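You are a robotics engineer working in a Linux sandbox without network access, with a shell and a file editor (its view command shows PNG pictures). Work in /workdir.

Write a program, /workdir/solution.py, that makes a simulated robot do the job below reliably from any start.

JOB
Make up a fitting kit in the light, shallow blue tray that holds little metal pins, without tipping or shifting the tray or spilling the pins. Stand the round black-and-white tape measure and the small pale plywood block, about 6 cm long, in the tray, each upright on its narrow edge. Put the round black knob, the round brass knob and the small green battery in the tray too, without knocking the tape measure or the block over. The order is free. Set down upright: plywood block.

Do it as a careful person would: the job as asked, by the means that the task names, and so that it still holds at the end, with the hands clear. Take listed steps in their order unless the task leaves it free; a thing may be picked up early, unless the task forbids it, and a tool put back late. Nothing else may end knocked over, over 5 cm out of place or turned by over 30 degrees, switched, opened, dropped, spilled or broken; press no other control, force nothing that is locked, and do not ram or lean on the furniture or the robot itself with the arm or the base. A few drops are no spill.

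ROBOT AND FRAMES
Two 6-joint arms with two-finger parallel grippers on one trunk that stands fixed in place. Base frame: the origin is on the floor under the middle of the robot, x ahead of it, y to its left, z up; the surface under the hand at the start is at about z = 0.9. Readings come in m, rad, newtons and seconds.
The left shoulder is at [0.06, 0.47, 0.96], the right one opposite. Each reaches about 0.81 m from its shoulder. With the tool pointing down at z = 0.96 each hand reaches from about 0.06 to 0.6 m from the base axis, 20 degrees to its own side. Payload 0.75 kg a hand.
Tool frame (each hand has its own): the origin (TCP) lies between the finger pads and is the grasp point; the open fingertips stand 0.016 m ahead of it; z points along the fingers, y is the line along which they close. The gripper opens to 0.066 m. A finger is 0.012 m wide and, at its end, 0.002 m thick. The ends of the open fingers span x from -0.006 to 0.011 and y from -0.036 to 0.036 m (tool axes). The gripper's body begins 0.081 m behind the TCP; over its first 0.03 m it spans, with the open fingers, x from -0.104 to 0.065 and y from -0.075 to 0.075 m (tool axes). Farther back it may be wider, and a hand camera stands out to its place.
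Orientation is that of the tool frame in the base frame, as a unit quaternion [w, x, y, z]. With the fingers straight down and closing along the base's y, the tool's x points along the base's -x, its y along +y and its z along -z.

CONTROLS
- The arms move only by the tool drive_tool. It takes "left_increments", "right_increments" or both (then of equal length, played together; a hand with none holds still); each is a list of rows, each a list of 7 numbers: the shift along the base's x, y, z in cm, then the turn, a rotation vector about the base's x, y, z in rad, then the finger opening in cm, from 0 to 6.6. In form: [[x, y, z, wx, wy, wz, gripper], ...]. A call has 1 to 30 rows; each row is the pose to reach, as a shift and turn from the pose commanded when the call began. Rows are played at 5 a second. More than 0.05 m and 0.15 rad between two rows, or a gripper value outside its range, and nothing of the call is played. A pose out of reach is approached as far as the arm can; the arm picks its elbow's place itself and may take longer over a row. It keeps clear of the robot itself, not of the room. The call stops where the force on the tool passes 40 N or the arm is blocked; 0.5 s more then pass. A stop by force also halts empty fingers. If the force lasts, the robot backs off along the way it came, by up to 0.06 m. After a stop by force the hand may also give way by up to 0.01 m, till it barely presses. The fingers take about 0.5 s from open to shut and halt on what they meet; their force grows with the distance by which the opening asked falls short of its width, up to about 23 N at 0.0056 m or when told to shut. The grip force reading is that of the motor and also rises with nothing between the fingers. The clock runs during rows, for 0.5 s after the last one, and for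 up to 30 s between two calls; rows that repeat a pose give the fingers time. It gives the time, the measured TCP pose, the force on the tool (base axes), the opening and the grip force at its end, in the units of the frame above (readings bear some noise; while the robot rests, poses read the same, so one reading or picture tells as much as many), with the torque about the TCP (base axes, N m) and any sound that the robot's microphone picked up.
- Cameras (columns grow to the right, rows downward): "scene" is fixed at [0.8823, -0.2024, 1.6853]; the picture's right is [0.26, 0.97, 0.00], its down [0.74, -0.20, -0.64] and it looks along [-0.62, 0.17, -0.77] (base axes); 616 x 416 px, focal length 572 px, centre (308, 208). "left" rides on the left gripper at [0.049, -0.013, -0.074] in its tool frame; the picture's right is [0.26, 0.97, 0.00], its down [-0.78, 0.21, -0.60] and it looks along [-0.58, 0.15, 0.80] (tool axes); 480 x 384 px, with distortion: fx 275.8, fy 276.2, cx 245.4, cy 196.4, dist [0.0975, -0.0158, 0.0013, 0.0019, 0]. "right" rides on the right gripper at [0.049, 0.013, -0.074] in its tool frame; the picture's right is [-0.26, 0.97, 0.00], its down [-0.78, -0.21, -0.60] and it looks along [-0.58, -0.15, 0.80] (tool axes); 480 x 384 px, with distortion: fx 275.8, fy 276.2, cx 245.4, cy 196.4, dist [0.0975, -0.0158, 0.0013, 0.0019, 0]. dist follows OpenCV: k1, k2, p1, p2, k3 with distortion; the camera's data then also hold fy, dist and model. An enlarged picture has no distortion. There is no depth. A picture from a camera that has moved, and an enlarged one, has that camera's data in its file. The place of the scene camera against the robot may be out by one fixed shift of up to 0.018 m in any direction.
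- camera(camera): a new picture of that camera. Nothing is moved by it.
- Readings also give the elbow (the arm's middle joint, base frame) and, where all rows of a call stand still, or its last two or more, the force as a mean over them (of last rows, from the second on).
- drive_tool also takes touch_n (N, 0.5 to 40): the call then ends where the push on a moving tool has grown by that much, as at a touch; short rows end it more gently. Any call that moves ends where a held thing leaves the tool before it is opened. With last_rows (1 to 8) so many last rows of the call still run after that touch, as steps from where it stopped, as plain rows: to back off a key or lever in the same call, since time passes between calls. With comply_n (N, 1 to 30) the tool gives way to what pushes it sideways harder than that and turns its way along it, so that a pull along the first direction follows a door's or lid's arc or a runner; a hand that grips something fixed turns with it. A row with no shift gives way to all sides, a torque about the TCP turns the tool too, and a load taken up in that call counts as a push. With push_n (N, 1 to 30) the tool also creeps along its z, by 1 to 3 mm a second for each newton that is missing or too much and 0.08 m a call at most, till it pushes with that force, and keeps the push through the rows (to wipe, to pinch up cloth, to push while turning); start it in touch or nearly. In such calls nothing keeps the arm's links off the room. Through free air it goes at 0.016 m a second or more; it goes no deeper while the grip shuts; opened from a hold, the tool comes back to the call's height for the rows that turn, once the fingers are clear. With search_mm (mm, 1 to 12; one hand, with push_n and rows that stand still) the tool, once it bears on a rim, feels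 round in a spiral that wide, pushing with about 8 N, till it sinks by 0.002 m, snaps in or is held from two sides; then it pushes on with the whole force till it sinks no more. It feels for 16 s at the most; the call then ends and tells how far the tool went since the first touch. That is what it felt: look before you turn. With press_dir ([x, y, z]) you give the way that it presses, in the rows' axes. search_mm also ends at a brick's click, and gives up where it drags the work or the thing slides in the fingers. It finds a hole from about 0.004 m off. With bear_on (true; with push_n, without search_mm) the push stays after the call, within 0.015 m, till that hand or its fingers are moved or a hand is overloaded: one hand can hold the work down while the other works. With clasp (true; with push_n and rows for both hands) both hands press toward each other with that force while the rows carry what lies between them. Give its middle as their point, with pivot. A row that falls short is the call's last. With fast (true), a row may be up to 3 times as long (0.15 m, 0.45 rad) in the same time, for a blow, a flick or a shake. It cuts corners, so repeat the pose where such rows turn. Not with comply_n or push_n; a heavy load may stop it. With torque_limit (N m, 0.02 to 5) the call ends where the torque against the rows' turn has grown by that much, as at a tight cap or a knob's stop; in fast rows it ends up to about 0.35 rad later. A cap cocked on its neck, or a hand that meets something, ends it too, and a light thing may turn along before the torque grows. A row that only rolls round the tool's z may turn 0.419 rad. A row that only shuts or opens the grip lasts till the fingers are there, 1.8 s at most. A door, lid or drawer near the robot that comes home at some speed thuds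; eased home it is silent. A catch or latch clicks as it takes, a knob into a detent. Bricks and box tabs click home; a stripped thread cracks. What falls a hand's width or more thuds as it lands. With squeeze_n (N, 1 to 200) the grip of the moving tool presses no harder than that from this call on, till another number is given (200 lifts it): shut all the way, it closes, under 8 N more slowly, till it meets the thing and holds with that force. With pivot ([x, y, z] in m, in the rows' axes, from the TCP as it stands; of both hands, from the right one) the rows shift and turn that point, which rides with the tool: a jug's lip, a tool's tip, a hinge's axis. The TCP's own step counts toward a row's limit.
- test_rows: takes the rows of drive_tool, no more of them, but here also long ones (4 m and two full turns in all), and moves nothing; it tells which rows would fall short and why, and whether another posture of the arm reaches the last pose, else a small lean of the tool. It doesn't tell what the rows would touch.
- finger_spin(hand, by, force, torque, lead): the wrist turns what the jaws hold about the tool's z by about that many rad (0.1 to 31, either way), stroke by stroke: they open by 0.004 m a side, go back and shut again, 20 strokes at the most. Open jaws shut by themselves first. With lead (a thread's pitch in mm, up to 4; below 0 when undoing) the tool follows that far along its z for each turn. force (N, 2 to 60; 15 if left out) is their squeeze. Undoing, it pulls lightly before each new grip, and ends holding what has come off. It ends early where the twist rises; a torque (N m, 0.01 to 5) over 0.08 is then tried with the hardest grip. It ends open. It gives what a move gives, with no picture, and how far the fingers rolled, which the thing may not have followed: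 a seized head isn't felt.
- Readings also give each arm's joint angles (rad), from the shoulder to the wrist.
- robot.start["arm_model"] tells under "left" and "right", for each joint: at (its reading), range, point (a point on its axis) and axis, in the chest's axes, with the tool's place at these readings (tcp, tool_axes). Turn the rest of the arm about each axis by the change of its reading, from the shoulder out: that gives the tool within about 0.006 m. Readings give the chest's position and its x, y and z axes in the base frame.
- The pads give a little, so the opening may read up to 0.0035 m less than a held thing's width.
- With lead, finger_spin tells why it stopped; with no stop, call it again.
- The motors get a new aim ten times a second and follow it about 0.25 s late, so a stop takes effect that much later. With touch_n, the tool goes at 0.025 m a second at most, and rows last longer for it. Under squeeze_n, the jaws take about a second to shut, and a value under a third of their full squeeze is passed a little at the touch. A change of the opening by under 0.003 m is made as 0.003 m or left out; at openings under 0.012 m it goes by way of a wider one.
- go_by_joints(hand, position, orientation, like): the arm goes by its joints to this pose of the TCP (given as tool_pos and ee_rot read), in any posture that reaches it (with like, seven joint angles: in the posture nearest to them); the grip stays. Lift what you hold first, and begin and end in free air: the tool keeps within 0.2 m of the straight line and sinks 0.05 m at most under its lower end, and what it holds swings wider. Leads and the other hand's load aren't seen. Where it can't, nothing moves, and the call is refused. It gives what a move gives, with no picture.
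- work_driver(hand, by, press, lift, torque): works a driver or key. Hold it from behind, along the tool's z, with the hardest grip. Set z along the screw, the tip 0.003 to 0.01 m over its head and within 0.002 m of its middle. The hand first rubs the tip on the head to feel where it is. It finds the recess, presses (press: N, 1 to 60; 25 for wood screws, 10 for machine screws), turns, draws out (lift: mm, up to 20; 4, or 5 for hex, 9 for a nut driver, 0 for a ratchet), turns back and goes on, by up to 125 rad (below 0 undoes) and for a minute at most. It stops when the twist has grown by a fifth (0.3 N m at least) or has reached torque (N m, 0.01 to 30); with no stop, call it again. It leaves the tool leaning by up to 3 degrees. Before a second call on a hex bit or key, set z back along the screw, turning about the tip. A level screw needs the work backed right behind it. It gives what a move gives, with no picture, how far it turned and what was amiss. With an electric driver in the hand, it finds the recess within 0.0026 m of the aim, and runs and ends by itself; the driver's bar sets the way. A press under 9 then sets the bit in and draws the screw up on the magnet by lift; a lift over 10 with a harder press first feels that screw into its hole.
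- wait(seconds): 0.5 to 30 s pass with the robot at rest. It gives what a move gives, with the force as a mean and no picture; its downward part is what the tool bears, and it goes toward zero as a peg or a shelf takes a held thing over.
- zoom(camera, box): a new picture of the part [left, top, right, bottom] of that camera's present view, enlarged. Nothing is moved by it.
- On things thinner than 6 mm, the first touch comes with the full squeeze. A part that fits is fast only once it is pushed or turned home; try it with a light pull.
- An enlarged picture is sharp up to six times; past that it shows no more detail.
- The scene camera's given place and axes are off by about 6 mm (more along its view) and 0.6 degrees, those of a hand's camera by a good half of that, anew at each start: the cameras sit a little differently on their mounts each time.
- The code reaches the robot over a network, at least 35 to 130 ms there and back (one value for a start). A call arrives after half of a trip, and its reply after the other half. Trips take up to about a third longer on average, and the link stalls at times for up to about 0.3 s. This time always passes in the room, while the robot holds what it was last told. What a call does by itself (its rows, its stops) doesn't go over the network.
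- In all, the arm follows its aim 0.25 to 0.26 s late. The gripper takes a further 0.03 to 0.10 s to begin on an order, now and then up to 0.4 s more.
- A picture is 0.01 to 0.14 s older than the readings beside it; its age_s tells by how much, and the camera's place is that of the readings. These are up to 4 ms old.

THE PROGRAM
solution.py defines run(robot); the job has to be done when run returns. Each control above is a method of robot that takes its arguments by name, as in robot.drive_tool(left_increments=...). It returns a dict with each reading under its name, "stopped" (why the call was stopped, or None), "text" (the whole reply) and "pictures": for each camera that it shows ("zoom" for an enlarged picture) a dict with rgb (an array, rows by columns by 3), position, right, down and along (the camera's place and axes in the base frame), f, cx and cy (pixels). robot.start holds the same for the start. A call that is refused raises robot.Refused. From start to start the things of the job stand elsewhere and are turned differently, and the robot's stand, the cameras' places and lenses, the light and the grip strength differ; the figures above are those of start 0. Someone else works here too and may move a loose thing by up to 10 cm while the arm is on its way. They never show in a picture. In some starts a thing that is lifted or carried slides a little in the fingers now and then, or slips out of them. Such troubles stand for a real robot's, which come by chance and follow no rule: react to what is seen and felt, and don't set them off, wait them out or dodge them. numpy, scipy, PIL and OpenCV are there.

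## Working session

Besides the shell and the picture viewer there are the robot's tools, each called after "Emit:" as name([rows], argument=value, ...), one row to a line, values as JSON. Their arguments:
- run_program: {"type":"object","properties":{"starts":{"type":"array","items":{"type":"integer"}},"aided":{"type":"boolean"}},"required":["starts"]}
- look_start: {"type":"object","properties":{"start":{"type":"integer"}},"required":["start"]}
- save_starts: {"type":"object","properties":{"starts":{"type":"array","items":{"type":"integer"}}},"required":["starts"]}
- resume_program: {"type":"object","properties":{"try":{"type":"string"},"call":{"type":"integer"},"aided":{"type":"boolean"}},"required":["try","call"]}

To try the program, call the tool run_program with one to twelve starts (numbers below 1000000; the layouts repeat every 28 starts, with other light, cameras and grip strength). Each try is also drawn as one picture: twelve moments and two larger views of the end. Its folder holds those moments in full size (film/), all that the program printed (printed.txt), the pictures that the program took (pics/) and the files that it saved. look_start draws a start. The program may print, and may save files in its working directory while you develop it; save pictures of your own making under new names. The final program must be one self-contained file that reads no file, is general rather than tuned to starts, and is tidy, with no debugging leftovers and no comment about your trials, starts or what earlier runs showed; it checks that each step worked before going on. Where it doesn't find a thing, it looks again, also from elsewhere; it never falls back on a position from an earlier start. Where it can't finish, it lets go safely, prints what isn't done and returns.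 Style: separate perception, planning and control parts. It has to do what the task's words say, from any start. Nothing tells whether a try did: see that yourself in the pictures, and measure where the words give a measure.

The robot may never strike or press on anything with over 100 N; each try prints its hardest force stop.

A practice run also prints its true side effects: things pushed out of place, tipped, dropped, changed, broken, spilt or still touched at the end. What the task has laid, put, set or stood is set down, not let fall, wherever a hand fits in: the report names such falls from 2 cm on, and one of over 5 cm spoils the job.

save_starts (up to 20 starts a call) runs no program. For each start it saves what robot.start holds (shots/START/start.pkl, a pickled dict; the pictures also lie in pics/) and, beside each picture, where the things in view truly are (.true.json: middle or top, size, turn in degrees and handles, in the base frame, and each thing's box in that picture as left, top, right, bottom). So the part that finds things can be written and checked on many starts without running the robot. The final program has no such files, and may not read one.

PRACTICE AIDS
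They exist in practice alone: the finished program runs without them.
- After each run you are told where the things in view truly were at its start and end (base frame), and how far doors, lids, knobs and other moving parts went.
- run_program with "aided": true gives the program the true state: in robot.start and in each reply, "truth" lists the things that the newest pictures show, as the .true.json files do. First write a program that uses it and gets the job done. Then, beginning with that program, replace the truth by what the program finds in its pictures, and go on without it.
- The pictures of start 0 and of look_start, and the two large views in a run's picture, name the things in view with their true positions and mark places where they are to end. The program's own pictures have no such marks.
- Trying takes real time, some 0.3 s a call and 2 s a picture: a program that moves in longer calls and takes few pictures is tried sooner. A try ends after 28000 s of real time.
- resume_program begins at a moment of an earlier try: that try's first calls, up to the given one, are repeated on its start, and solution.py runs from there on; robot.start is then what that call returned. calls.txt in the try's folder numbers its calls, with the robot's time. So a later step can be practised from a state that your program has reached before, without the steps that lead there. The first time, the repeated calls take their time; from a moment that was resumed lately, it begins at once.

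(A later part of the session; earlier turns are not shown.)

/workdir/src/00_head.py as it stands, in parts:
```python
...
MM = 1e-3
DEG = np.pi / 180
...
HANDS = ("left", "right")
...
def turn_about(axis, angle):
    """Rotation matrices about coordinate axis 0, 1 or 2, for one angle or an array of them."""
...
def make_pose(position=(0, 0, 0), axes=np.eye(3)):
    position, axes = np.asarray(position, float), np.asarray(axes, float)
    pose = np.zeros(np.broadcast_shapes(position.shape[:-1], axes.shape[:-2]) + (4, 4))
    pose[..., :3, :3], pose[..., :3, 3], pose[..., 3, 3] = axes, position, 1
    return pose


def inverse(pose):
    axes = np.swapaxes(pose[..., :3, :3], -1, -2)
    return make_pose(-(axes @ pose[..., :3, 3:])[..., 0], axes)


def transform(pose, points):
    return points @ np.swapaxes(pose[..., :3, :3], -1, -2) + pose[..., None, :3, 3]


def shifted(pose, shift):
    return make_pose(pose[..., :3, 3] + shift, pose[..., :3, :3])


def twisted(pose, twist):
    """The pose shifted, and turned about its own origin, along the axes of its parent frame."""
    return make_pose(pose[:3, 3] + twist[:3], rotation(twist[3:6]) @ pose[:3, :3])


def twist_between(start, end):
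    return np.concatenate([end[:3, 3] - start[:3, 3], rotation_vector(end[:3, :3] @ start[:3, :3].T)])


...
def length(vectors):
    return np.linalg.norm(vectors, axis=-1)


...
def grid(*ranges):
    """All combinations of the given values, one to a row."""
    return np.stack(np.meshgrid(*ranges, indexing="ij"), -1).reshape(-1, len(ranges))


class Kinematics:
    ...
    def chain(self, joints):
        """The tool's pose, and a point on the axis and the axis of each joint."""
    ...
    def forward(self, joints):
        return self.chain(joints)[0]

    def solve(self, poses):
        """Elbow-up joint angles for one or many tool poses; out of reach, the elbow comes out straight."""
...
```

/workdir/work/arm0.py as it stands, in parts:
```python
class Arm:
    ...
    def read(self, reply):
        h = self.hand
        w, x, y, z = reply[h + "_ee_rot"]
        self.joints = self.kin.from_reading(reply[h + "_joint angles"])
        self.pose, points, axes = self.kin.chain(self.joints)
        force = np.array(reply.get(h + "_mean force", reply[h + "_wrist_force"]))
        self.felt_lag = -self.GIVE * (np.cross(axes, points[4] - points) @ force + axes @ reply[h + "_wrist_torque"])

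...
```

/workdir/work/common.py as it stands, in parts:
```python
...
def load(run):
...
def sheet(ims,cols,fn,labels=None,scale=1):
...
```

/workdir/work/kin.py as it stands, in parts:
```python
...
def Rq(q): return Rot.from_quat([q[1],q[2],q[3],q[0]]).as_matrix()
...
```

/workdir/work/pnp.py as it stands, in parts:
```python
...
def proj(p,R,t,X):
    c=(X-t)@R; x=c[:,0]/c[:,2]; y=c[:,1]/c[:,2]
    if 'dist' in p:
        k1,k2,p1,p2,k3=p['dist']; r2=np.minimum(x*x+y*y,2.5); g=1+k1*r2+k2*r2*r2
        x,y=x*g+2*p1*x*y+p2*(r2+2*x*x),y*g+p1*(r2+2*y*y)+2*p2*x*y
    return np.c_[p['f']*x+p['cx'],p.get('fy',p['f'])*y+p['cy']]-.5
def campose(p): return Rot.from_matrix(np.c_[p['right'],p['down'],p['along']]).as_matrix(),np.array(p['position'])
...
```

```bash
cd /workdir/work; cat > sag.py <<'E'
import sys; sys.path.insert(0,'..')
from common import *; from solution import *
from scipy.optimize import least_squares
np.set_printoptions(linewidth=220,suppress=True,precision=1)
def grav(K,q):
    T,P,A=K.chain(q)
    pts=np.array([P[2],P[4],transform(T,np.array([[-.015,0,-.11]]))[0]]); m=np.array([1.1,.7,1.0])
    out=np.zeros(6)
    for j in range(6):
        for k,first in enumerate((1,2,5)):
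            if j<=first: out[j]+=A[j]@np.cross(pts[k]-P[j],[0,0,-9.81*m[k]])
    return out
ALL=[]
for run in sorted(glob.glob('../runs/005_*')):
    L=load(run)
    class R: start=L[0][2]
    for h in HANDS:
        a=Arm(R,h); K=a.kin; D=[]; prev=(a.joints,a.felt_lag,grav(K,a.joints))
        for n,k,o in L:
            if n=='drive_tool' and h+'_increments' in k:
                a.read(o); cur=(a.joints,a.felt_lag,grav(K,a.joints))
                D.append((K,prev,np.array(k[h+'_increments'][-1][:6])/[100,100,100,1,1,1],cur)); prev=cur
        ALL.append(D)
def f(x,D):
    E=[]
    for K,a,row,b in D:
        g=lambda s:K.forward(s[0]+s[1]*x[6:12]-x[:6]*1e-3*s[2])
        E.append(twist_between(twisted(g(a),row),g(b))*[1e3,1e3,1e3,200,200,200])
    return np.r_[np.ravel(E),x[:6]*.01,(x[6:12]-1)*30]
x0=np.r_[np.zeros(6),np.ones(6)]
for D in ALL:
    r=least_squares(f,x0,args=(D,),loss='soft_l1',max_nfev=6); print(r.x,np.std(f(x0,D)[:-12].reshape(-1,6),0),np.std(r.fun[:-12].reshape(-1,6),0))
print(D[5][1])
E
python3 sag.py
```

```text
[ 0.   1.8  1.   5.   0.9 -1.6  1.   0.9  1.   1.   1.   1. ] [1.  1.3 2.6 2.6 2.7 1.1] [0.8 1.1 1.5 0.9 1.  0.8]
[ 0.   1.2  2.9 12.2 -5.9  8.5  1.   0.8  1.   1.   1.   1. ] [1.1 1.4 2.6 2.2 2.2 0.9] [1.  1.2 1.6 0.8 0.8 0.8]
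[ 0.   1.8  1.5 11.4  6.3 26.9  1.   0.8  1.   1.   1.   1. ] [1.3 1.  4.  2.1 2.4 1. ] [1.1 0.7 1.9 0.9 1.  0.9]
[ 0.   1.8  1.2 11.1  5.6 28.   1.   0.9  1.   1.   1.   1. ] [0.9 1.1 2.1 2.2 1.8 0.9] [0.7 0.7 1.3 0.8 0.8 0.8]
[0.  1.6 1.3 7.3 2.9 8.9 1.  0.8 1.  0.9 0.9 1. ] [1.3 1.2 2.7 2.4 2.7 0.9] [0.9 1.  1.4 0.9 0.9 0.8]
[ 0.   2.1  1.4  0.5 -8.   9.   1.   1.   1.   1.   1.   1. ] [1.2 1.2 3.2 2.1 1.8 0.7] [1.  1.1 1.8 0.7 1.  0.7]
[0.  1.2 2.2 9.3 3.5 4.6 1.  0.8 1.  1.  0.9 1. ] [1.  1.1 2.6 2.2 2.7 0.8] [0.9 1.1 1.7 0.8 1.1 0.7]
[ 0.   1.7  1.8 10.7 -1.5 28.8  1.   0.7  1.   1.   0.9  1. ] [1.2 1.5 3.6 2.6 2.7 1. ] [1.2 1.4 2.  1.2 0.9 0.9]
[ 0.   1.9  1.   2.7  2.  34.3  1.   1.   1.   1.   1.   1. ] [1.5 1.3 2.7 2.4 2.1 0.9] [1.2 1.1 1.3 0.8 0.9 0.7]
[ 0.   1.8  1.6 10.6  6.3 27.8  1.   0.9  1.   0.9  1.   1. ] [1.3 1.5 2.7 2.9 2.7 1. ] [1.2 1.3 1.7 1.  1.  0.9]
[ 0.   1.8  0.9  3.2  1.  11.3  1.   0.9  1.   1.   1.   1. ] [1.1 1.1 3.2 2.  2.2 1.1] [1.  0.8 1.5 0.8 1.  0.9]
[ 0.   1.8  1.1  4.  -1.3 34.   1.   0.9  1.   1.   1.   1. ] [1.2 1.2 3.1 2.7 2.1 0.6] [0.9 0.9 1.9 1.1 1.  0.6]
[ 0.   1.8  1.4  1.6 -8.6 11.9  1.   0.8  0.9  1.   1.   1. ] [1.2 1.2 3.7 2.7 2.8 0.9] [1.2 1.  1.9 1.1 1.1 0.7]
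[ 0.   1.6  1.7  3.9 -4.3 14.6  1.   0.7  1.   1.   1.   1. ] [1.1 1.3 3.  2.5 2.2 1. ] [0.9 1.2 1.6 0.8 0.8 0.9]
[ 0.   1.7  1.3  0.5 -2.7 15.9  1.   0.9  1.   1.   1.   1. ] [0.8 1.  2.  2.4 2.6 0.9] [0.7 0.7 1.3 1.  0.9 0.8]
[ 0.   1.7  1.5  2.8  1.9 22.   1.   0.9  1.   1.   1.   1. ] [0.9 0.8 2.6 2.4 2.3 0.9] [0.7 0.8 1.5 0.9 0.9 0.7]
(array([ 0.9,  0.2,  1.2,  0. ,  1.6, -0.1]), array([-0., -0., -0., -0., -0., -0.]), array([ 0. ,  8.3,  5.2, -0. ,  0.3,  0. ]))
```

```bash
cd /workdir/work; python3 -c "
from common import *
ims=[];lab=[];im2=[]
for run in sorted(glob.glob('../runs/005_*')):
    L=load(run); T={t['name']:t for t in L[0][2]['truth'] if 'centre' in t}; t=T['tape measure']
    p=L[1][2]['pictures']['zoom']; d=p['position']-t['centre']
    ims.append(p['rgb'][:,100:516]); lab.append(run[-7:]+' az %.0f'%((np.degrees(np.arctan2(d[1],d[0]))-t['yaw']+180)%360-180))
    im2.append(L[4][2]['pictures']['zoom']['rgb'][:,100:516])
sheet(ims+im2,4,'a.png',lab+lab)
"
```

```text
(no output)
```

View /workdir/work/a.png

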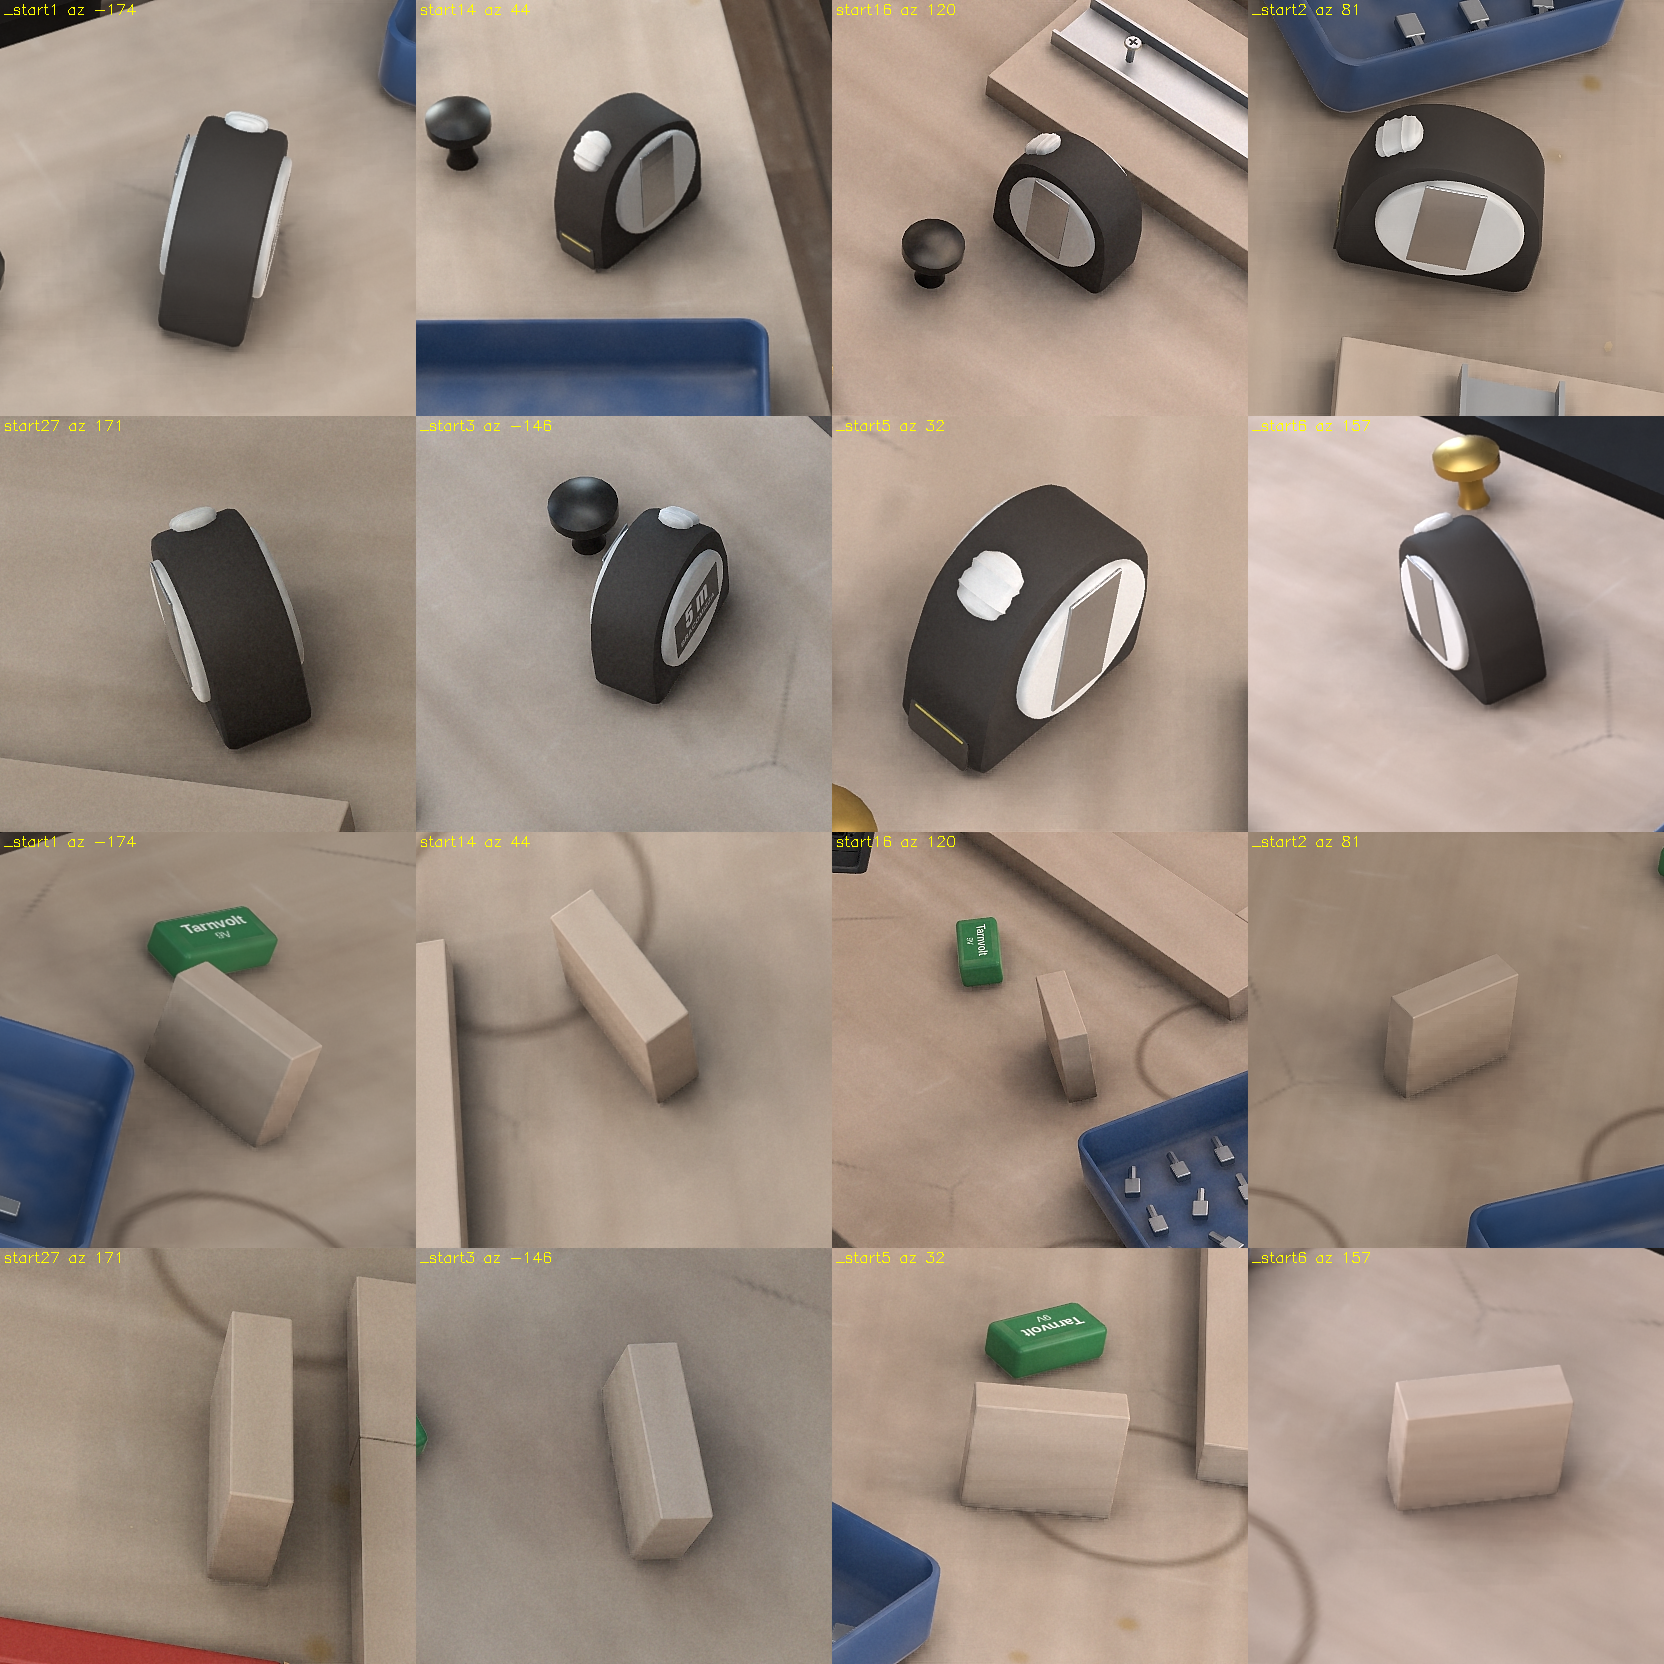

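```bash
cd /workdir/work; cat > carve.py <<'E'
import sys; sys.path.insert(0,'..')
from common import *; from solution import *
from kin import Rq
from pnp import proj,campose
np.set_printoptions(linewidth=220,suppress=True,precision=4)
V=[];M={'left':[],'right':[]}
for run in sorted(glob.glob('../runs/005_*')):
    L=load(run); last=L[0][2]; cnt={'left':0,'right':0}
    for n,k,o in L:
        if 'left_width' in o: last=o
        if n=='camera' and k['camera']!='scene':
            h=k['camera']; cnt[h]+=1; p=o['pictures'][h]
            R,t=campose(p); T=make_pose(last[h+'_tool_pos'],Rq(last[h+'_ee_rot'])); M[h].append(inverse(T)@make_pose(t,R))
            if 2<=cnt[h]<=6: V.append((run,h,last[h+'_width'],p))
for h in M: print(h,np.mean(M[h],0),np.std(M[h],0)[:3,3]); m=np.mean(M[h],0); M[h]=make_pose(m[:3,3],Rotation.from_matrix(m[:3,:3]).as_matrix())
print([v[2] for v in V[:10]])
pickle.dump((V,M),open('fingerviews.pkl','wb'))
ims=[]
for run,h,w,p in [V[i] for i in (5,6,7,9)]:
    im=cv2.resize((255*(p['rgb']/255)**.5).astype(np.uint8),None,fx=2,fy=2,interpolation=cv2.INTER_CUBIC)
    for sg in (-1,1):
        for z in (.016,.006,-.004,-.014,-.024,-.034,-.044):
            for x in (-.015,-.01,-.005,0,.005,.01,.015):
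                u=proj(p,M[h][:3,:3],M[h][:3,3],np.array([[x,sg*w/2,z]]))[0]*2+.5
                cv2.circle(im,tuple(u.round().astype(int)),2,(255,0,0) if x else (0,255,0),-1)
    ims.append(im)
sheet(ims,2,'a.png')
E
python3 carve.py
```

```text
left [[ 0.2557 -0.7757 -0.577   0.0484]
 [ 0.9668  0.2053  0.1524 -0.0131]
 [ 0.0003 -0.5967  0.8024 -0.0743]
 [ 0.      0.      0.      1.    ]] [0.0004 0.0004 0.0003]
right [[-0.2562 -0.7759 -0.5765  0.0486]
 [ 0.9666 -0.2056 -0.1529  0.0129]
 [ 0.0001 -0.5964  0.8027 -0.0731]
 [ 0.      0.      0.      1.    ]] [0.0006 0.0007 0.0004]
[0.0, 0.0179, 0.032, 0.048, 0.0659, 0.0, 0.0179, 0.032, 0.048, 0.0659]
```

View /workdir/work/a.png

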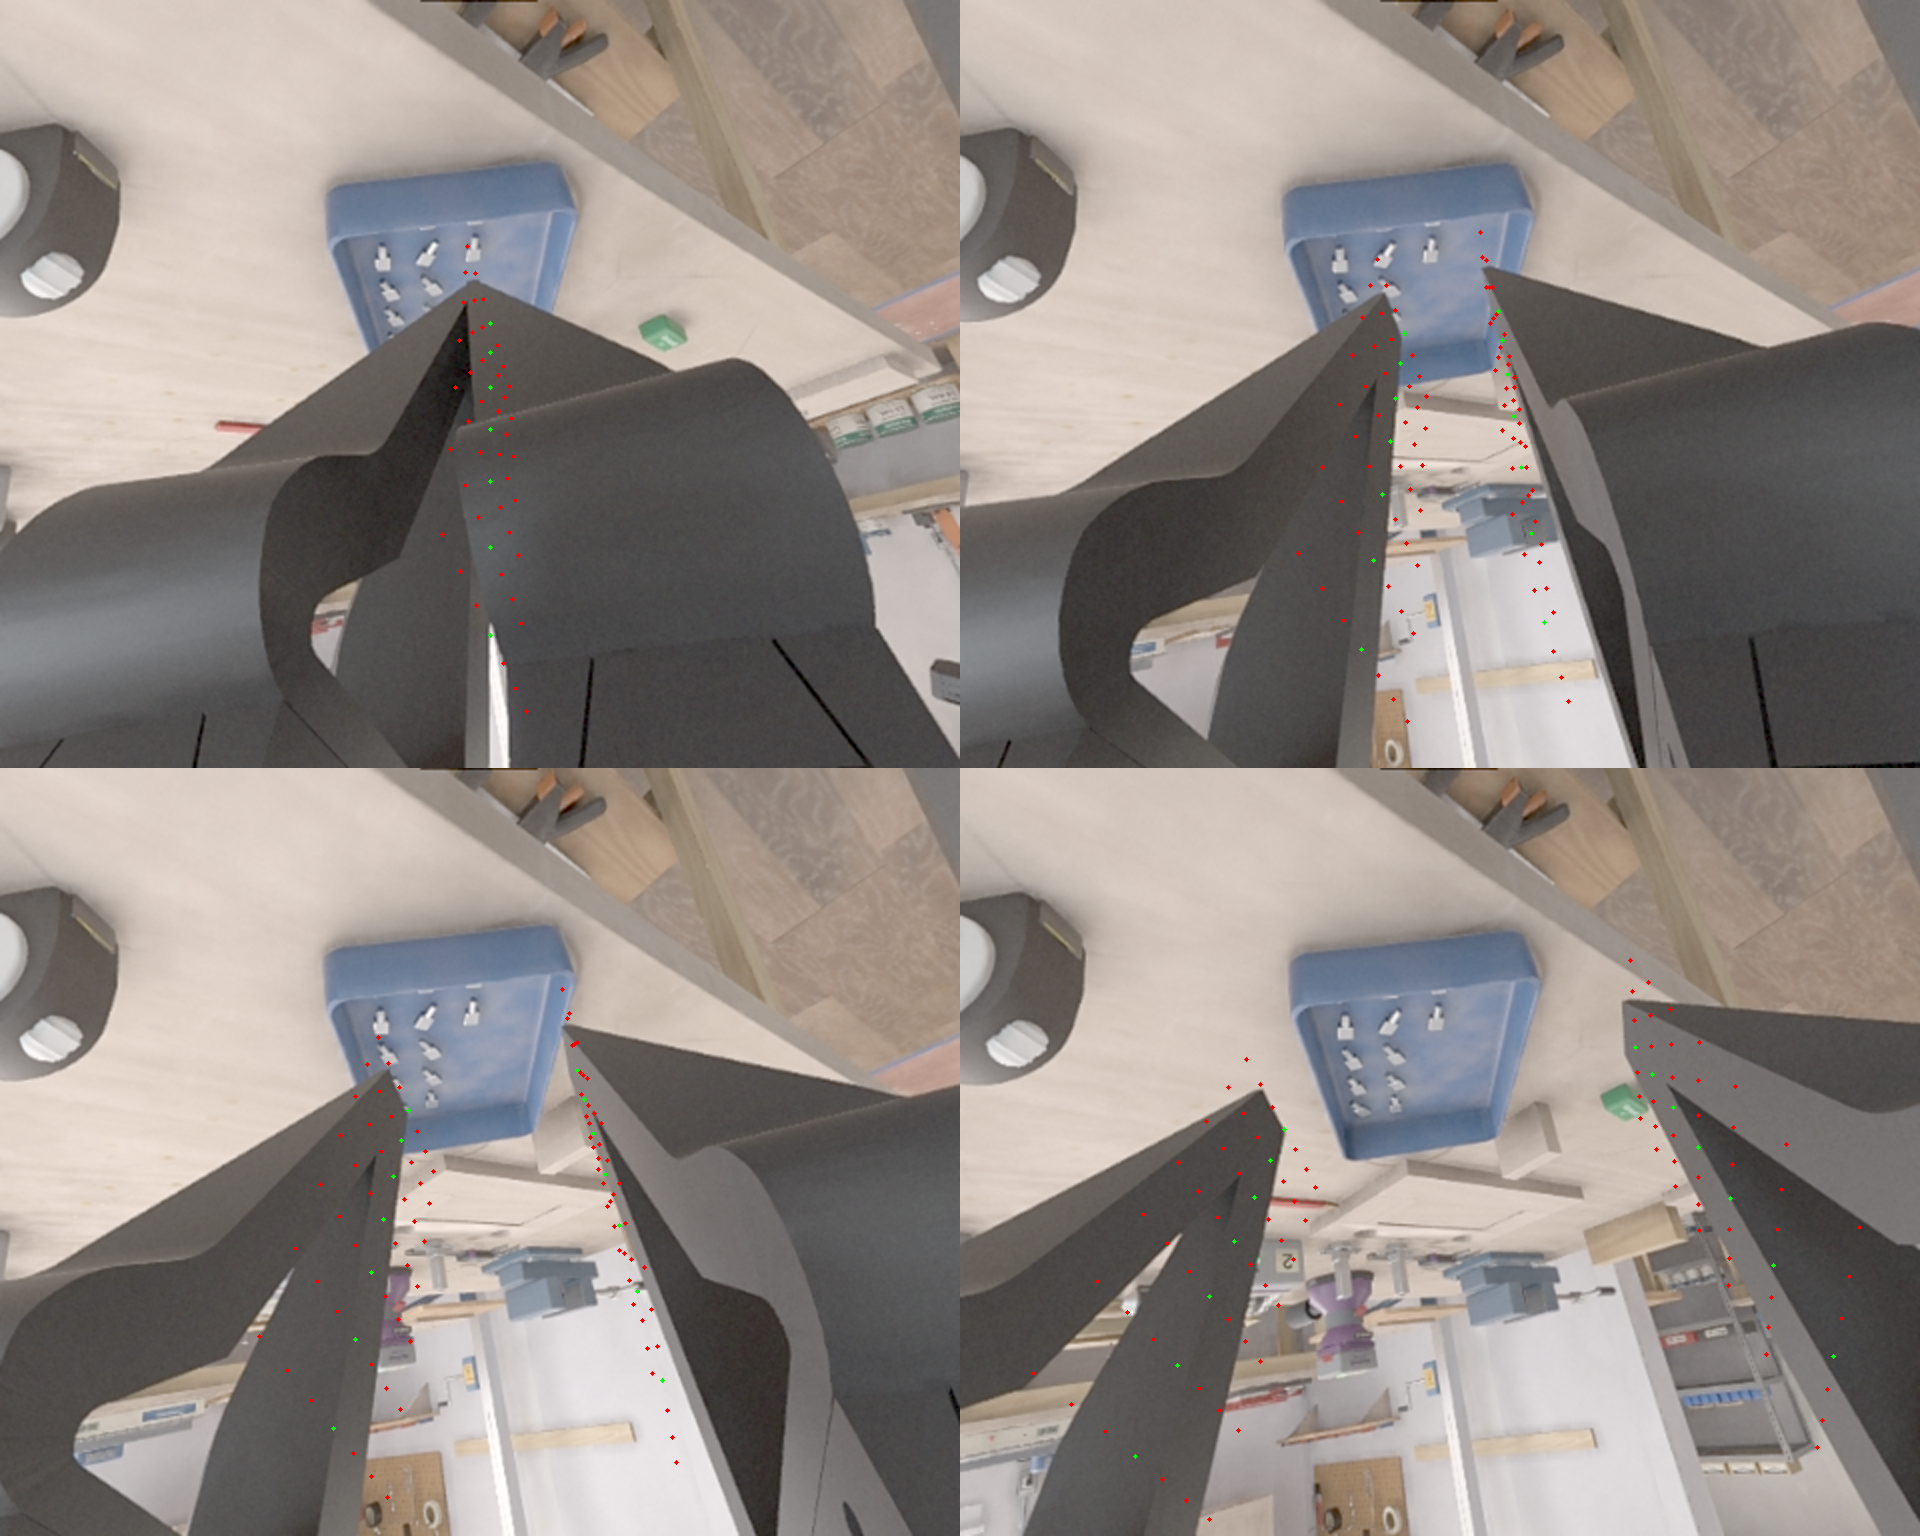

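```bash
cd /workdir; cat > src/10_shapes.py <<'E'


# ======================================================================================
# Shapes. Each has its origin in the middle of its foot and its longest side along x.
# ======================================================================================

class Part:
    """A convex piece of a shape, of one colour."""

    def __init__(self, corners_mm, colour, creases_mm=None):
        self.corners = np.asarray(corners_mm, float) * MM
        self.planes = np.unique(ConvexHull(self.corners).equations.round(6), axis=0)
        self.colour = colour
        self.creases = None if creases_mm is None else np.asarray(creases_mm, float) * MM

    def entry(self, eye, points, grow=0.0):
        """Where the rays from the eye enter the part: 1 is at their points, infinity a miss."""
        height = self.planes[:, :3] @ eye + self.planes[:, 3] - grow
        slope = (points - eye) @ self.planes[:, :3].T
        crossing = -height / np.where(np.abs(slope) < 1e-12, 1e-12, slope)
        enter = np.where(slope <= -1e-12, crossing, 0).max(1)
        leave = np.where(slope > -1e-12, crossing, np.inf).min(1)
        return np.where(enter < leave, enter, np.inf)

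    def edges(self, eye):
        """Start and end of the edges to look for: the creases, or else the silhouette, clockwise."""
        if self.creases is not None:
            return self.creases[:, 0], self.creases[:, 1]
        ahead = -self.planes[np.argmax(self.planes[:, :3] @ eye + self.planes[:, 3]), :3]
        right = np.cross(ahead, np.eye(3)[np.argmin(np.abs(ahead))])
        seen = (self.corners - eye) @ np.array([right, np.cross(ahead, right), ahead]).T
        flat = (seen[:, :2] / np.maximum(seen[:, 2:], 1e-4)).astype(np.float32)
        ring = self.corners[cv2.convexHull(flat, returnPoints=False)[:, 0]]
        return ring, np.roll(ring, -1, axis=0)


class Shape:
    """A rigid thing made of convex parts."""

    def __init__(self, parts):
        self.parts = parts
        self.corners = np.vstack([part.corners for part in parts])
        self.low, self.high = self.corners.min(0), self.corners.max(0)
        self.middle = (self.low + self.high) / 2
        self.radius = length(self.corners - self.middle).max()

    def entry(self, eye, points, grow=0.0):
        result = np.full(len(points), np.inf)
        rays = (points - eye) / length(points - eye)[:, None]
        near = length(np.cross(rays, self.middle - eye)) < self.radius + 2 * abs(grow)
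        if near.any():
            result[near] = np.min([part.entry(eye, points[near], grow) for part in self.parts], axis=0)
        return result

    def outline(self, eye, spacing):
        """Points, tangents and colours along the edges that show from the eye (in the shape's frame)."""
        pieces = []
        for part in self.parts:
            if part.colour is None:
                continue
            starts, ends = part.edges(eye)
            lengths = length(ends - starts)
            marks = np.concatenate([[0], np.cumsum(lengths)])
            along = np.arange(spacing / 2, marks[-1], spacing)
            edge = np.searchsorted(marks, along) - 1
            tangents = (ends - starts)[edge] / lengths[edge, None]
            points = starts[edge] + tangents * (along - marks[edge])[:, None]
            shows = part.entry(eye, points, -0.05 * MM) > 0.999
            for other in self.parts:
                if other is not part:
                    entry = other.entry(eye, points, -0.2 * MM)
                    shows &= np.isinf(entry) if other.colour in (part.colour, None) else entry > 1
                    if part.colour == "white" and other.colour == "black":
                        shows &= np.isfinite(entry)
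            pieces.append((points[shows], tangents[shows], np.full(shows.sum(), part.colour)))
        return [np.concatenate(column) for column in zip(*pieces)]


def rounded_rectangle(half_x, half_y, radius, z, steps=4):
    angles = (np.arange(4)[:, None] + np.linspace(0, 1, steps)).ravel() * np.pi / 2
    quadrants = np.repeat([[1, 1], [-1, 1], [-1, -1], [1, -1]], steps, axis=0)
    flat = quadrants * [half_x - radius, half_y - radius] + radius * np.c_[np.cos(angles), np.sin(angles)]
    return np.c_[flat, np.full(len(flat), z)]


def lathed(profile, steps=24):
    angles = np.arange(steps) * 2 * np.pi / steps
    return np.vstack([np.c_[r * np.cos(angles), r * np.sin(angles), np.full(steps, z)] for r, z in profile])


def tray_shape(p=(100, 65, 9.5, 34.5, 99.5, 64.5, 0.5)):
    return Shape([Part(np.vstack([rounded_rectangle(p[0], p[1], p[2], p[3]), rounded_rectangle(p[4], p[5], p[2], p[6])]), "blue")])


def block_shape():
    corners = grid([-30, 30], [-9, 9], [0, 50])
    creases = [(a, b) for a in corners for b in corners if (a != b).sum() == 1 and (a <= b).all()]
    return Shape([Part(corners, "wood", creases)])


def battery_shape(p=(24, 13, 3, 2, 2, 15, 17)):
    return Shape([Part(np.vstack([rounded_rectangle(p[0] - inset, p[1] - inset, p[2] - inset * .5, z, 3)
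                                  for inset, z in ((p[3], 0), (0, p[4]), (0, p[5]), (p[3], p[6]))]), "green")])


def knob_shape(colour, p=(16, 20, 26, 11, 30, 32, 7.5, 6, 8, 6.5, 2)):
    return Shape([Part(lathed([(7, 16), (p[0], p[1]), (p[0], p[2]), (p[3], p[4]), (2, p[5])]), colour),
                  Part(lathed([(p[6], 0), (p[6], p[10]), (p[7], p[8])], 12), colour),
                  Part(lathed([(p[7], p[8] - 1), (p[9], 17)], 12), colour)])


def tape_shape(p=(33, 33.5, 11, 13.5, 2.5, 33, -31, 24.5, 15.5, 33.5, 0, 0, 19, 62, 14)):
    arc = np.linspace(-10, 190, 21) * DEG
    case = [[x, side * y, z]
            for inset, y in ((0, p[2]), (p[4], p[3])) for side in (-1, 1)
            for x, z in [*zip(p[10] + (p[0] - inset) * np.cos(arc), p[1] + (p[0] - inset) * np.sin(arc)),
                         (p[5] - inset, inset), (p[6] + inset, inset)]]
    discs = [lathed([(p[7], side * 12), (p[7], side * p[14]), (p[7] - 1, side * p[8])])[:, [0, 2, 1]] + [p[11], 0, p[9]] for side in (-1, 1)]
    button = lathed([(7.5, -2), (7, 1.5), (4, 3.5)], 10) @ turn_about(1, 35 * DEG).T + [p[12], 0, p[13]]
    return Shape([Part(case, "black"), *(Part(disc, "white") for disc in discs), Part(button, None)])


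def finger_shape(side, p=(-0.5, 7, 16, 1, -12, 22, 20, 0, 0, 20)):
    """One finger, in the tool's frame with the gripper shut."""
    blade = np.array([[p[0], p[7], p[2]], [p[1], p[7], p[2]], [p[0], p[3], p[2]], [p[1], p[3], p[2]],
                      [p[4], p[8], -45], [p[5], p[8], -45], [p[4], p[9], -45], [p[5], p[6], -45]])
    knuckle = np.array([[x, y, z] for y in (-3, 24) for x, z in ((17, -21), (28, -30), (32, -45), (30, -80), (-17, -80), (-13, -45))])
    return Shape([Part(blade * [1, side, 1], "black"), Part(knuckle * [1, side, 1], None)])
E
cat > src/20_view.py <<'E'


# ======================================================================================
# Perception, part 1: finding a shape in one picture.
# Colours are reckoned as multiples of the bench's colour, which takes out light and cast.
# ======================================================================================

# Per colour: the mix of red, green and blue that drops on leaving it, and the least drop that counts.
EDGE_CUES = {
    "blue": ((-1, 0, 1), 0.06),
    "green": ((-0.5, 1, -0.5), 0.05),
    "brass": ((1, 0, -1), 0.07),
    "black": ((-0.15, -0.25, -0.6), 0.06),
    "white": ((0.15, 0.25, 0.6), 0.12),
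    "wood": (None, 0.014),
}


def has_colour(pixels, colour):
    red, green, blue = np.moveaxis(pixels, -1, 0)
    if colour == "blue":
        return (blue > 1.6 * red) & (blue > 1.2 * green) & (blue - red > 0.14)
    if colour == "green":
        return (green > 1.3 * red) & (green > 1.15 * blue) & (green > 0.15)
    if colour == "brass":
        return (blue < 0.68 * green) & (green > 0.6 * red) & (red > 0.85 * green) & (red > 0.3)
    if colour == "black":
        return (pixels.max(-1) < 0.6) & (blue - red < 0.16) & (blue > 0.9 * red - 0.01) & (green < 1.15 * blue + 0.02)
    return (red > 0.3) & (blue > 0.68 * red) & (blue < 1.3 * red) & (green > 0.8 * red) & (green < 1.2 * red)


class View:
    """A picture with its lens, and the best estimate of where it was taken from."""

    def __init__(self, picture, pose, bench_colour):
        self.image = picture["rgb"].astype(np.float32) / np.float32(bench_colour)
        self.size = np.array(self.image.shape[1::-1])
        self.focal = np.array([picture["f"], picture.get("fy", picture["f"])])
        self.centre = np.array([picture["cx"], picture["cy"]]) - 0.5
        self.distortion = np.array(picture.get("dist", np.zeros(5)), float)
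        self.pose = pose
        self.fixtures = []
        self._edge_maps = {}

    @property
    def eye(self):
        return self.pose[:3, 3]

    def project(self, points):
        local = (points - self.eye) @ self.pose[:3, :3]
        x, y = np.moveaxis(local[..., :2] / np.maximum(local[..., 2:], 1e-4), -1, 0)
        k1, k2, p1, p2, _ = self.distortion
        a, b = np.clip(x, -1.2, 1.2), np.clip(y, -1.2, 1.2)
        square = a * a + b * b
        gain = 1 + square * (k1 + k2 * square)
        return self.centre + self.focal * np.stack([x * gain + 2 * p1 * a * b + p2 * (square + 2 * a * a),
                                                    y * gain + 2 * p2 * a * b + p1 * (square + 2 * b * b)], -1)

    def on_level(self, pixels, z):
        """The points at height z that show at these pixels; those above the horizon come out far away."""
        flat = ((pixels - self.centre) / self.focal).reshape(-1, 1, 2)
        flat = cv2.undistortPoints(flat, np.eye(3), self.distortion)[:, 0]
        rays = np.c_[flat, np.ones(len(flat))] @ self.pose[:3, :3].T
        return self.eye + rays * ((z - self.eye[2]) / np.minimum(rays[:, 2:], -1e-3))

    def frames(self, pixels, border=3):
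        return ((pixels >= border) & (pixels <= self.size - 1 - border)).all(-1)

    def pixels_per_metre(self, point):
        return self.focal[0] / max((point - self.eye) @ self.pose[:3, 2], 0.03)

    def sample(self, pixels):
        table = np.float32(pixels).reshape(len(pixels), -1, 2)
        colours = cv2.remap(self.image, table, None, cv2.INTER_LINEAR, borderMode=cv2.BORDER_REPLICATE)
        return colours.reshape(pixels.shape[:-1] + (3,))

    def shows(self, points, others):
        """Which points are in the picture, with no finger or other (shape, pose) in front of them."""
        shows = self.frames(self.project(points))
        for shape, pose in [*self.fixtures, *others]:
            local = transform(inverse(pose), np.vstack([self.eye, points]))
            shows &= shape.entry(local[0], local[1:], 1.5 * MM) > 1
        return shows

    def outline(self, shape, pose, others=(), samples=130):
        eye = transform(inverse(pose), self.eye[None])[0]
        spacing = 2 * np.pi * shape.radius / samples
        points, tangents, colours = shape.outline(eye, spacing)
        points, tangents = transform(pose, points), tangents @ pose[:3, :3].T
        shows = self.shows(points, others)
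        points, tangents, colours = points[shows], tangents[shows], colours[shows]
        pixels = self.project(points)
        steps = (self.project(points + 0.01 * spacing * tangents) - pixels) * 100
        extents = np.maximum(length(steps), 1e-6)
        return Outline(points, pixels, steps[:, ::-1] * [1, -1] / extents[:, None], extents, colours,
                       shows.mean() if len(shows) else 0.0)

    def edge_offsets(self, outline, reach):
        """How far (pixels, along its normal) the likeliest edge is from each point, and whether there is one."""
        across = np.arange(-reach - 3, reach + 4)
        drops = np.zeros((len(outline.pixels), len(across)))
        for colour in np.unique(outline.colours):
            mix, least = EDGE_CUES[colour]
            chosen = outline.colours == colour
            normals = outline.normals[chosen, None, None]
            along = np.arange(-5, 6) if mix is None else np.arange(-1, 2)
            profiles = self.sample(outline.pixels[chosen, None, None] + normals * across[:, None, None]
                                   + normals[..., ::-1] * [1, -1] * along[:, None]).mean(2)
            change = ndimage.correlate1d(profiles, [0.3, 0.7, 0, -0.7, -0.3], axis=1)
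            drops[chosen] = (wood_contrast(change) if mix is None else change @ mix) / least
        before, here, after = drops[:, 2:-4], drops[:, 3:-3], drops[:, 4:-2]
        merit = np.minimum(here, 4 + 0.1 * here) * np.exp(-(across[3:-3] / reach) ** 2)
        merit *= (here >= before) & (here > after) & (here > 1)
        best = np.arange(len(merit)), merit.argmax(1)
        bend = np.minimum(before[best] - 2 * here[best] + after[best], -1e-6)
        return across[3:-3][best[1]] + np.clip((before[best] - after[best]) / (2 * bend), -1, 1), merit[best] > 0

    def edge_maps(self, colour, shrink):
        """For 16 directions of the outward normal, how much each pixel of the shrunk picture looks like an edge."""
        if (colour, shrink) not in self._edge_maps:
            mix, least = EDGE_CUES[colour]
            small = cv2.resize(self.image, None, fx=1 / shrink, fy=1 / shrink, interpolation=cv2.INTER_AREA)
            channel = small if mix is None else small @ np.float32(mix)
            y, x = np.mgrid[-6:7, -6:7]
            maps = []
            for angle in np.arange(8) * np.pi / 8:
                across, along = x * np.cos(angle) + y * np.sin(angle), y * np.cos(angle) - x * np.sin(angle)
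                kernel = -across * np.exp(-across ** 2 / 1.3 - along ** 2 / (18 if mix is None else 3))
                change = cv2.filter2D(channel, -1, kernel / kernel[kernel > 0].sum())
                maps.append(wood_contrast(change - cv2.blur(change, (9, 9))) if mix is None else change)
            maps = np.array(maps + [m if mix is None else -m for m in maps]) / least
            maps = np.clip(maps / 2 - 0.2, 0, 1) * (maps > 0.8 * maps.max(0))
            self._edge_maps[colour, shrink] = np.array([(cv2.dilate(m, None) + cv2.blur(m, (3, 3))) / 2 for m in maps])
        return self._edge_maps[colour, shrink]

    def colour_share(self, shape, pose, others):
        """The share of the shape's main part that shows in its own colour."""
        main = shape.parts[0]
        middle = main.corners.mean(0)
        points = np.vstack([middle + (main.corners - middle) * scale for scale in (0.5, 0.7, 0.88)])
        eye = transform(inverse(pose), self.eye[None])[0]
        for part in shape.parts[1:]:
            if part.colour != main.colour:
                points = points[part.entry(eye, points) > 1]
        points = transform(pose, points)
        points = points[self.shows(points, others)]
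        return has_colour(self.sample(self.project(points)), main.colour).mean() if len(points) else 0.0


def wood_contrast(change):
    """The size of a step in colour whose direction isn't known."""
    return np.hypot(change.mean(-1), 0.7 * (change[..., 0] - change[..., 2]))


@dataclass
class Outline:
    points: np.ndarray
    pixels: np.ndarray
    normals: np.ndarray
    extents: np.ndarray
    colours: np.ndarray
    share_in_view: float


@dataclass
class Match:
    """A shape's pose as one picture has it, and what that picture tells about twists of this pose."""
    pose: np.ndarray
    information: np.ndarray
    support: float
    colour_share: float
    share_in_view: float

    @property
    def quality(self):
        return self.support * min(1.0, self.colour_share / 0.7) * min(1.0, 0.7 + self.share_in_view / 2)


def fit_shape(view, shape, guess, spread, others=(), reach=4 * MM):
    """Slide the shape's outline onto the picture's edges; `spread` is how far off the guess's twist may be."""
    pose, swell = guess, 0.0
    scale = view.pixels_per_metre(transform(guess, shape.middle[None])[0])
    tolerance = max(1.0, 0.5 * MM * scale)
    prior = np.diag(1 / np.append(spread, 0.25 * tolerance) ** 2)
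    for share in (1, 0.6, 0.35, 0.2, 0):
        outline = view.outline(shape, pose, others)
        if len(outline.points) < 12:
            return Match(guess, np.zeros((6, 6)), 0.0, 0.0, 0.0)
        window = int(np.clip(share * reach * scale, 2 * tolerance + 0.5, 30))
        offsets, found = view.edge_offsets(outline, window)
        by_shift = np.stack([((view.project(outline.points + 1e-5 * axis) - outline.pixels) * outline.normals).sum(1)
                             for axis in np.eye(3)], 1) / 1e-5
        slopes = np.c_[by_shift, np.cross(outline.points - pose[:3, 3], by_shift), np.ones(len(offsets))]
        worth = np.minimum(outline.extents / (8 * tolerance), 1) * found / (0.3 * tolerance) ** 2
        gone, step = np.append(twist_between(guess, pose), swell), np.zeros(7)
        for width in np.geomspace(window, max(0.7 * tolerance, window / 5), 5):
            weights = worth / (1 + ((offsets - swell - slopes @ step) / width) ** 2) ** 2
            normal = slopes.T @ (slopes * weights[:, None])
            step = np.linalg.solve(normal + prior, slopes.T @ (weights * (offsets - swell)) - prior @ gone)
        close = found & (np.abs(offsets - slopes[:, :6] @ step[:6]) < 1.2 * tolerance)
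        pose, swell = twisted(pose, step), swell + step[6]
    information = normal[:6, :6] - np.outer(normal[6, :6], normal[6, :6]) / (normal[6, 6] + prior[6, 6])
    return Match(pose, information, np.average(close, weights=outline.extents),
                 view.colour_share(shape, pose, others), outline.share_in_view)


def scan_for_shape(view, shape, poses, within):
    """Slide the outlines of the poses, all at one spot, over the picture, as far as `within` metres on
    their level. Gives the best (score, pose) for each."""
    middle = transform(poses[0], shape.middle[None])[0]
    shrink = max(1, round(shape.radius * view.pixels_per_metre(middle) / 24))
    around = view.project(middle + within * np.c_[grid([-1, 1], [-1, 1]), np.zeros(4)])
    low, high = np.maximum(around.min(0), 0) // shrink, np.minimum(around.max(0), view.size - 1) // shrink
    if (high <= low).any():
        return []
    low, (width, height) = low.astype(int), (high - low + 1).astype(int)
    places = view.on_level((grid(np.arange(height), np.arange(width))[:, ::-1] + low + 0.5) * shrink - 0.5, middle[2])
    allowed = np.abs(places - middle).max(1) <= within
    colour, margin = shape.parts[0].colour, 80
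    maps = np.pad(view.edge_maps(colour, shrink), ((0, 0), (margin, margin + 1), (margin, margin + 1)))
    results = []
    for pose in poses:
        eye = transform(inverse(pose), view.eye[None])[0]
        points, tangents, colours = shape.outline(eye, shape.radius / 9)
        points, tangents = transform(pose, points[colours == colour]), tangents[colours == colour] @ pose[:3, :3].T
        pixels = view.project(points)
        steps = view.project(points + 1e-4 * tangents) - pixels
        directions = np.round(np.arctan2(-steps[:, 0], steps[:, 1]) * 8 / np.pi).astype(int) % 16
        corners = np.clip(np.round((pixels - view.project(middle)) / shrink), -margin, margin).astype(int) + low + margin
        weights = length(steps) / length(steps).sum()
        scores = sum(weight * maps[direction, y:y + height, x:x + width]
                     for weight, direction, (x, y) in zip(np.float32(weights), directions, corners)).ravel() * allowed
        results.append((scores.max(), shifted(pose, places[scores.argmax()] - middle)))
    return results
E
cat > work/lib.py <<'E'
import glob as _g
for _f in sorted(_g.glob('/workdir/src/*.py')): exec(compile(open(_f).read(),_f,'exec'))
from common import load,sheet,start,truth,allstarts
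import pickle,glob,time,sys,os
np.set_printoptions(linewidth=220,suppress=True,precision=1)
def given(p): return make_pose(p['position'],Rotation.from_matrix(np.c_[p['right'],p['down'],p['along']]).as_matrix())
def toolpose(o,h): w,x,y,z=o[h+'_ee_rot']; return make_pose(o[h+'_tool_pos'],Rotation.from_quat([x,y,z,w]).as_matrix())
NAMES={'hardware tray':'tray','tape measure':'tape measure','black knob':'black knob','cabinet knob':'brass knob','plywood sample':'plywood block','fresh battery':'battery'}
def tpose(t): return make_pose([*t['centre'][:2],t['foot_top_z'][0]],turn_about(2,(t['yaw']+(90 if t['name']=='plywood sample' else 0))*DEG))
def truths(o): return {NAMES[t['name']]:tpose(t) for t in o.get('truth',[]) if t['name'] in NAMES and 'centre' in t}
def draw(view,items,k=1):
    im=np.clip(view.image*[190,178,165],0,255).astype(np.uint8)
    if k!=1: im=cv2.resize(im,None,fx=k,fy=k,interpolation=cv2.INTER_CUBIC)
    for sh,P,c in items:
        for u in view.outline(sh,P,samples=90).pixels: cv2.circle(im,tuple(((u+.5)*k-.5).round().astype(int)),0 if k==1 else 1,c,-1)
    return im
E
cd work; cat > fingerfit.py <<'E'
from lib import *
from scipy.optimize import least_squares
V,M=pickle.load(open('fingerviews.pkl','rb'))
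def bench(p):
    x=p['rgb'].reshape(-1,3).astype(float); x=x[(x[:,0]>x[:,2])&(x[:,2]>.65*x[:,0])]; l=x.sum(1); a,b=np.percentile(l,[60,90]); return np.median(x[(l>=a)&(l<=b)],0)
views=[View(p,M[h],bench(p)) for run,h,w,p in V]
p=np.array((-0.5, 7, 16, 1, -12, 22, 20, 0, 0, 20.)); p0=p.copy(); X=np.zeros((16,6))
def pair(p,w):
    parts=[]
    for s in (-1,1):
        for q in finger_shape(s,p).parts: parts.append(Part(q.corners/MM+[0,s*w/2/MM,0],q.colour))
    return Shape(parts)
for it,reach in enumerate((14,10,6,4,3,3)):
    A=[];B=[]
    for i,(v,(run,h,w,_)) in enumerate(zip(views,V)):
        if w<.01: continue
        v.pose=twisted(M[h],X[i//5]); sh=pair(p,w); o=v.outline(sh,np.eye(4),samples=500); off,f=v.edge_offsets(o,reach)
        # barycentric: find edge endpoints for every sample
        C=np.vstack([sh.parts[0].corners,sh.parts[2].corners]); ij=np.array([(a,b) for a in range(16) for b in range(a) if a//8==b//8])
        d=C[ij[:,1]]-C[ij[:,0]]; t=np.clip(((o.points[:,None]-C[ij[:,0]])*d).sum(2)/(d*d).sum(1),0,1); e=length(o.points[:,None]-C[ij[:,0]]-t[...,None]*d).argmin(1); t=t[np.arange(len(e)),e][:,None]
        J=np.zeros((len(off),10+96))
        for k in range(10):
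            s2=pair(p+np.eye(10)[k]*.01,w); C2=np.vstack([s2.parts[0].corners,s2.parts[2].corners])
            J[:,k]=((v.project(C2[ij[e,0]]*(1-t)+C2[ij[e,1]]*t)-o.pixels)*o.normals).sum(1)/.01
        P=v.pose
        for k in range(6):
            v.pose=twisted(P,np.eye(6)[k]*1e-5); J[:,10+i//5*6+k]=((v.project(o.points)-o.pixels)*o.normals).sum(1)/1e-5
        v.pose=P; A.append(J[f]);B.append(off[f])
    A=np.vstack(A);B=np.concatenate(B); sig=np.r_[np.ones(10)*3,np.tile([.002]*3+[.004]*3,16)]; cur=np.r_[p-p0,X.ravel()]; dx=np.zeros(106); sig[2]=.5
    for wd in np.geomspace(reach,max(.5,reach/6),5):
        w=1/(1+((B-A@dx)/wd)**2)**2; dx=np.linalg.solve(A.T@(A*w[:,None])+np.diag(sig**-2),A.T@(w*B)-cur/sig**2)
    p=p+dx[:10]; X+=dx[10:].reshape(16,6); print(p.round(2).tolist(),np.median(np.abs(B-A@dx)),len(B))
print(X*[1e3,1e3,1e3,57,57,57]); print(X.mean(0)*1e3,X.std(0)*1e3)
sheet([draw(views[i],[(pair(p,V[i][2]),np.eye(4),(255,0,0))],2) for i in (7,14)],2,'a.png')
E
python3 fingerfit.py
```

```text
[-1.35, 8.48, 16.0, 1.85, -21.17, 21.37, 27.01, 0.01, 4.93, 20.0] 0.21423663711356333 8197
[-1.49, 8.43, 16.23, 1.78, -23.11, 20.74, 28.75, 0.01, 5.95, 20.0] 0.12083227168582145 8067
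[-1.52, 8.41, 16.26, 1.77, -23.13, 20.78, 28.54, 0.01, 5.96, 20.0] 0.10263711767897671 7770
[-1.51, 8.41, 16.25, 1.78, -23.14, 20.81, 28.44, 0.0, 5.96, 20.0] 0.09984551707608977 7714
[-1.51, 8.4, 16.25, 1.8, -23.13, 20.85, 28.29, -0.0, 5.96, 20.0] 0.09975614257775496 7691
[-1.51, 8.4, 16.25, 1.8, -23.13, 20.85, 28.29, -0.0, 5.96, 20.0] 0.09989159344475373 7683
[[-0.9  0.8  0.2 -0.  -0.1  0.1]
 [ 1.   1.2 -2.2  0.  -0.2 -0.3]
 [ 2.8 -2.5 -4.4 -0.1  0.   0. ]
 [ 2.   0.3 -1.1  0.1  0.1  0.1]
 [ 2.5  0.9 -4.5 -0.2  0.2 -0.1]
 [-0.8 -0.4  0.3 -0.2 -0.   0.2]
 [-2.2  1.1  2.8 -0.1 -0.1 -0.2]
 [ 2.8  3.3 -0.8 -0.3 -0.   0.3]
 [-2.6 -1.7  1.9 -0.1  0.2  0. ]
 [ 4.4 -0.2 -3.   0.1  0.1  0.3]
 [-1.8  1.7 -0.5 -0.  -0.1 -0.4]
 [-1.6 -0.9  2.2  0.1  0.1  0.1]
 [-3.7  0.9  4.3 -0.  -0.1  0.2]
 [ 0.1 -4.1  0.8  0.  -0.1  0.1]
 [ 1.3 -1.9  2.  -0.   0.1  0. ]
 [ 1.9  0.4 -5.5  0.1 -0.1  0.1]]
[ 0.3 -0.1 -0.5 -0.7  0.   0.7] [2.3 1.8 2.8 2.1 1.9 3.3]
```

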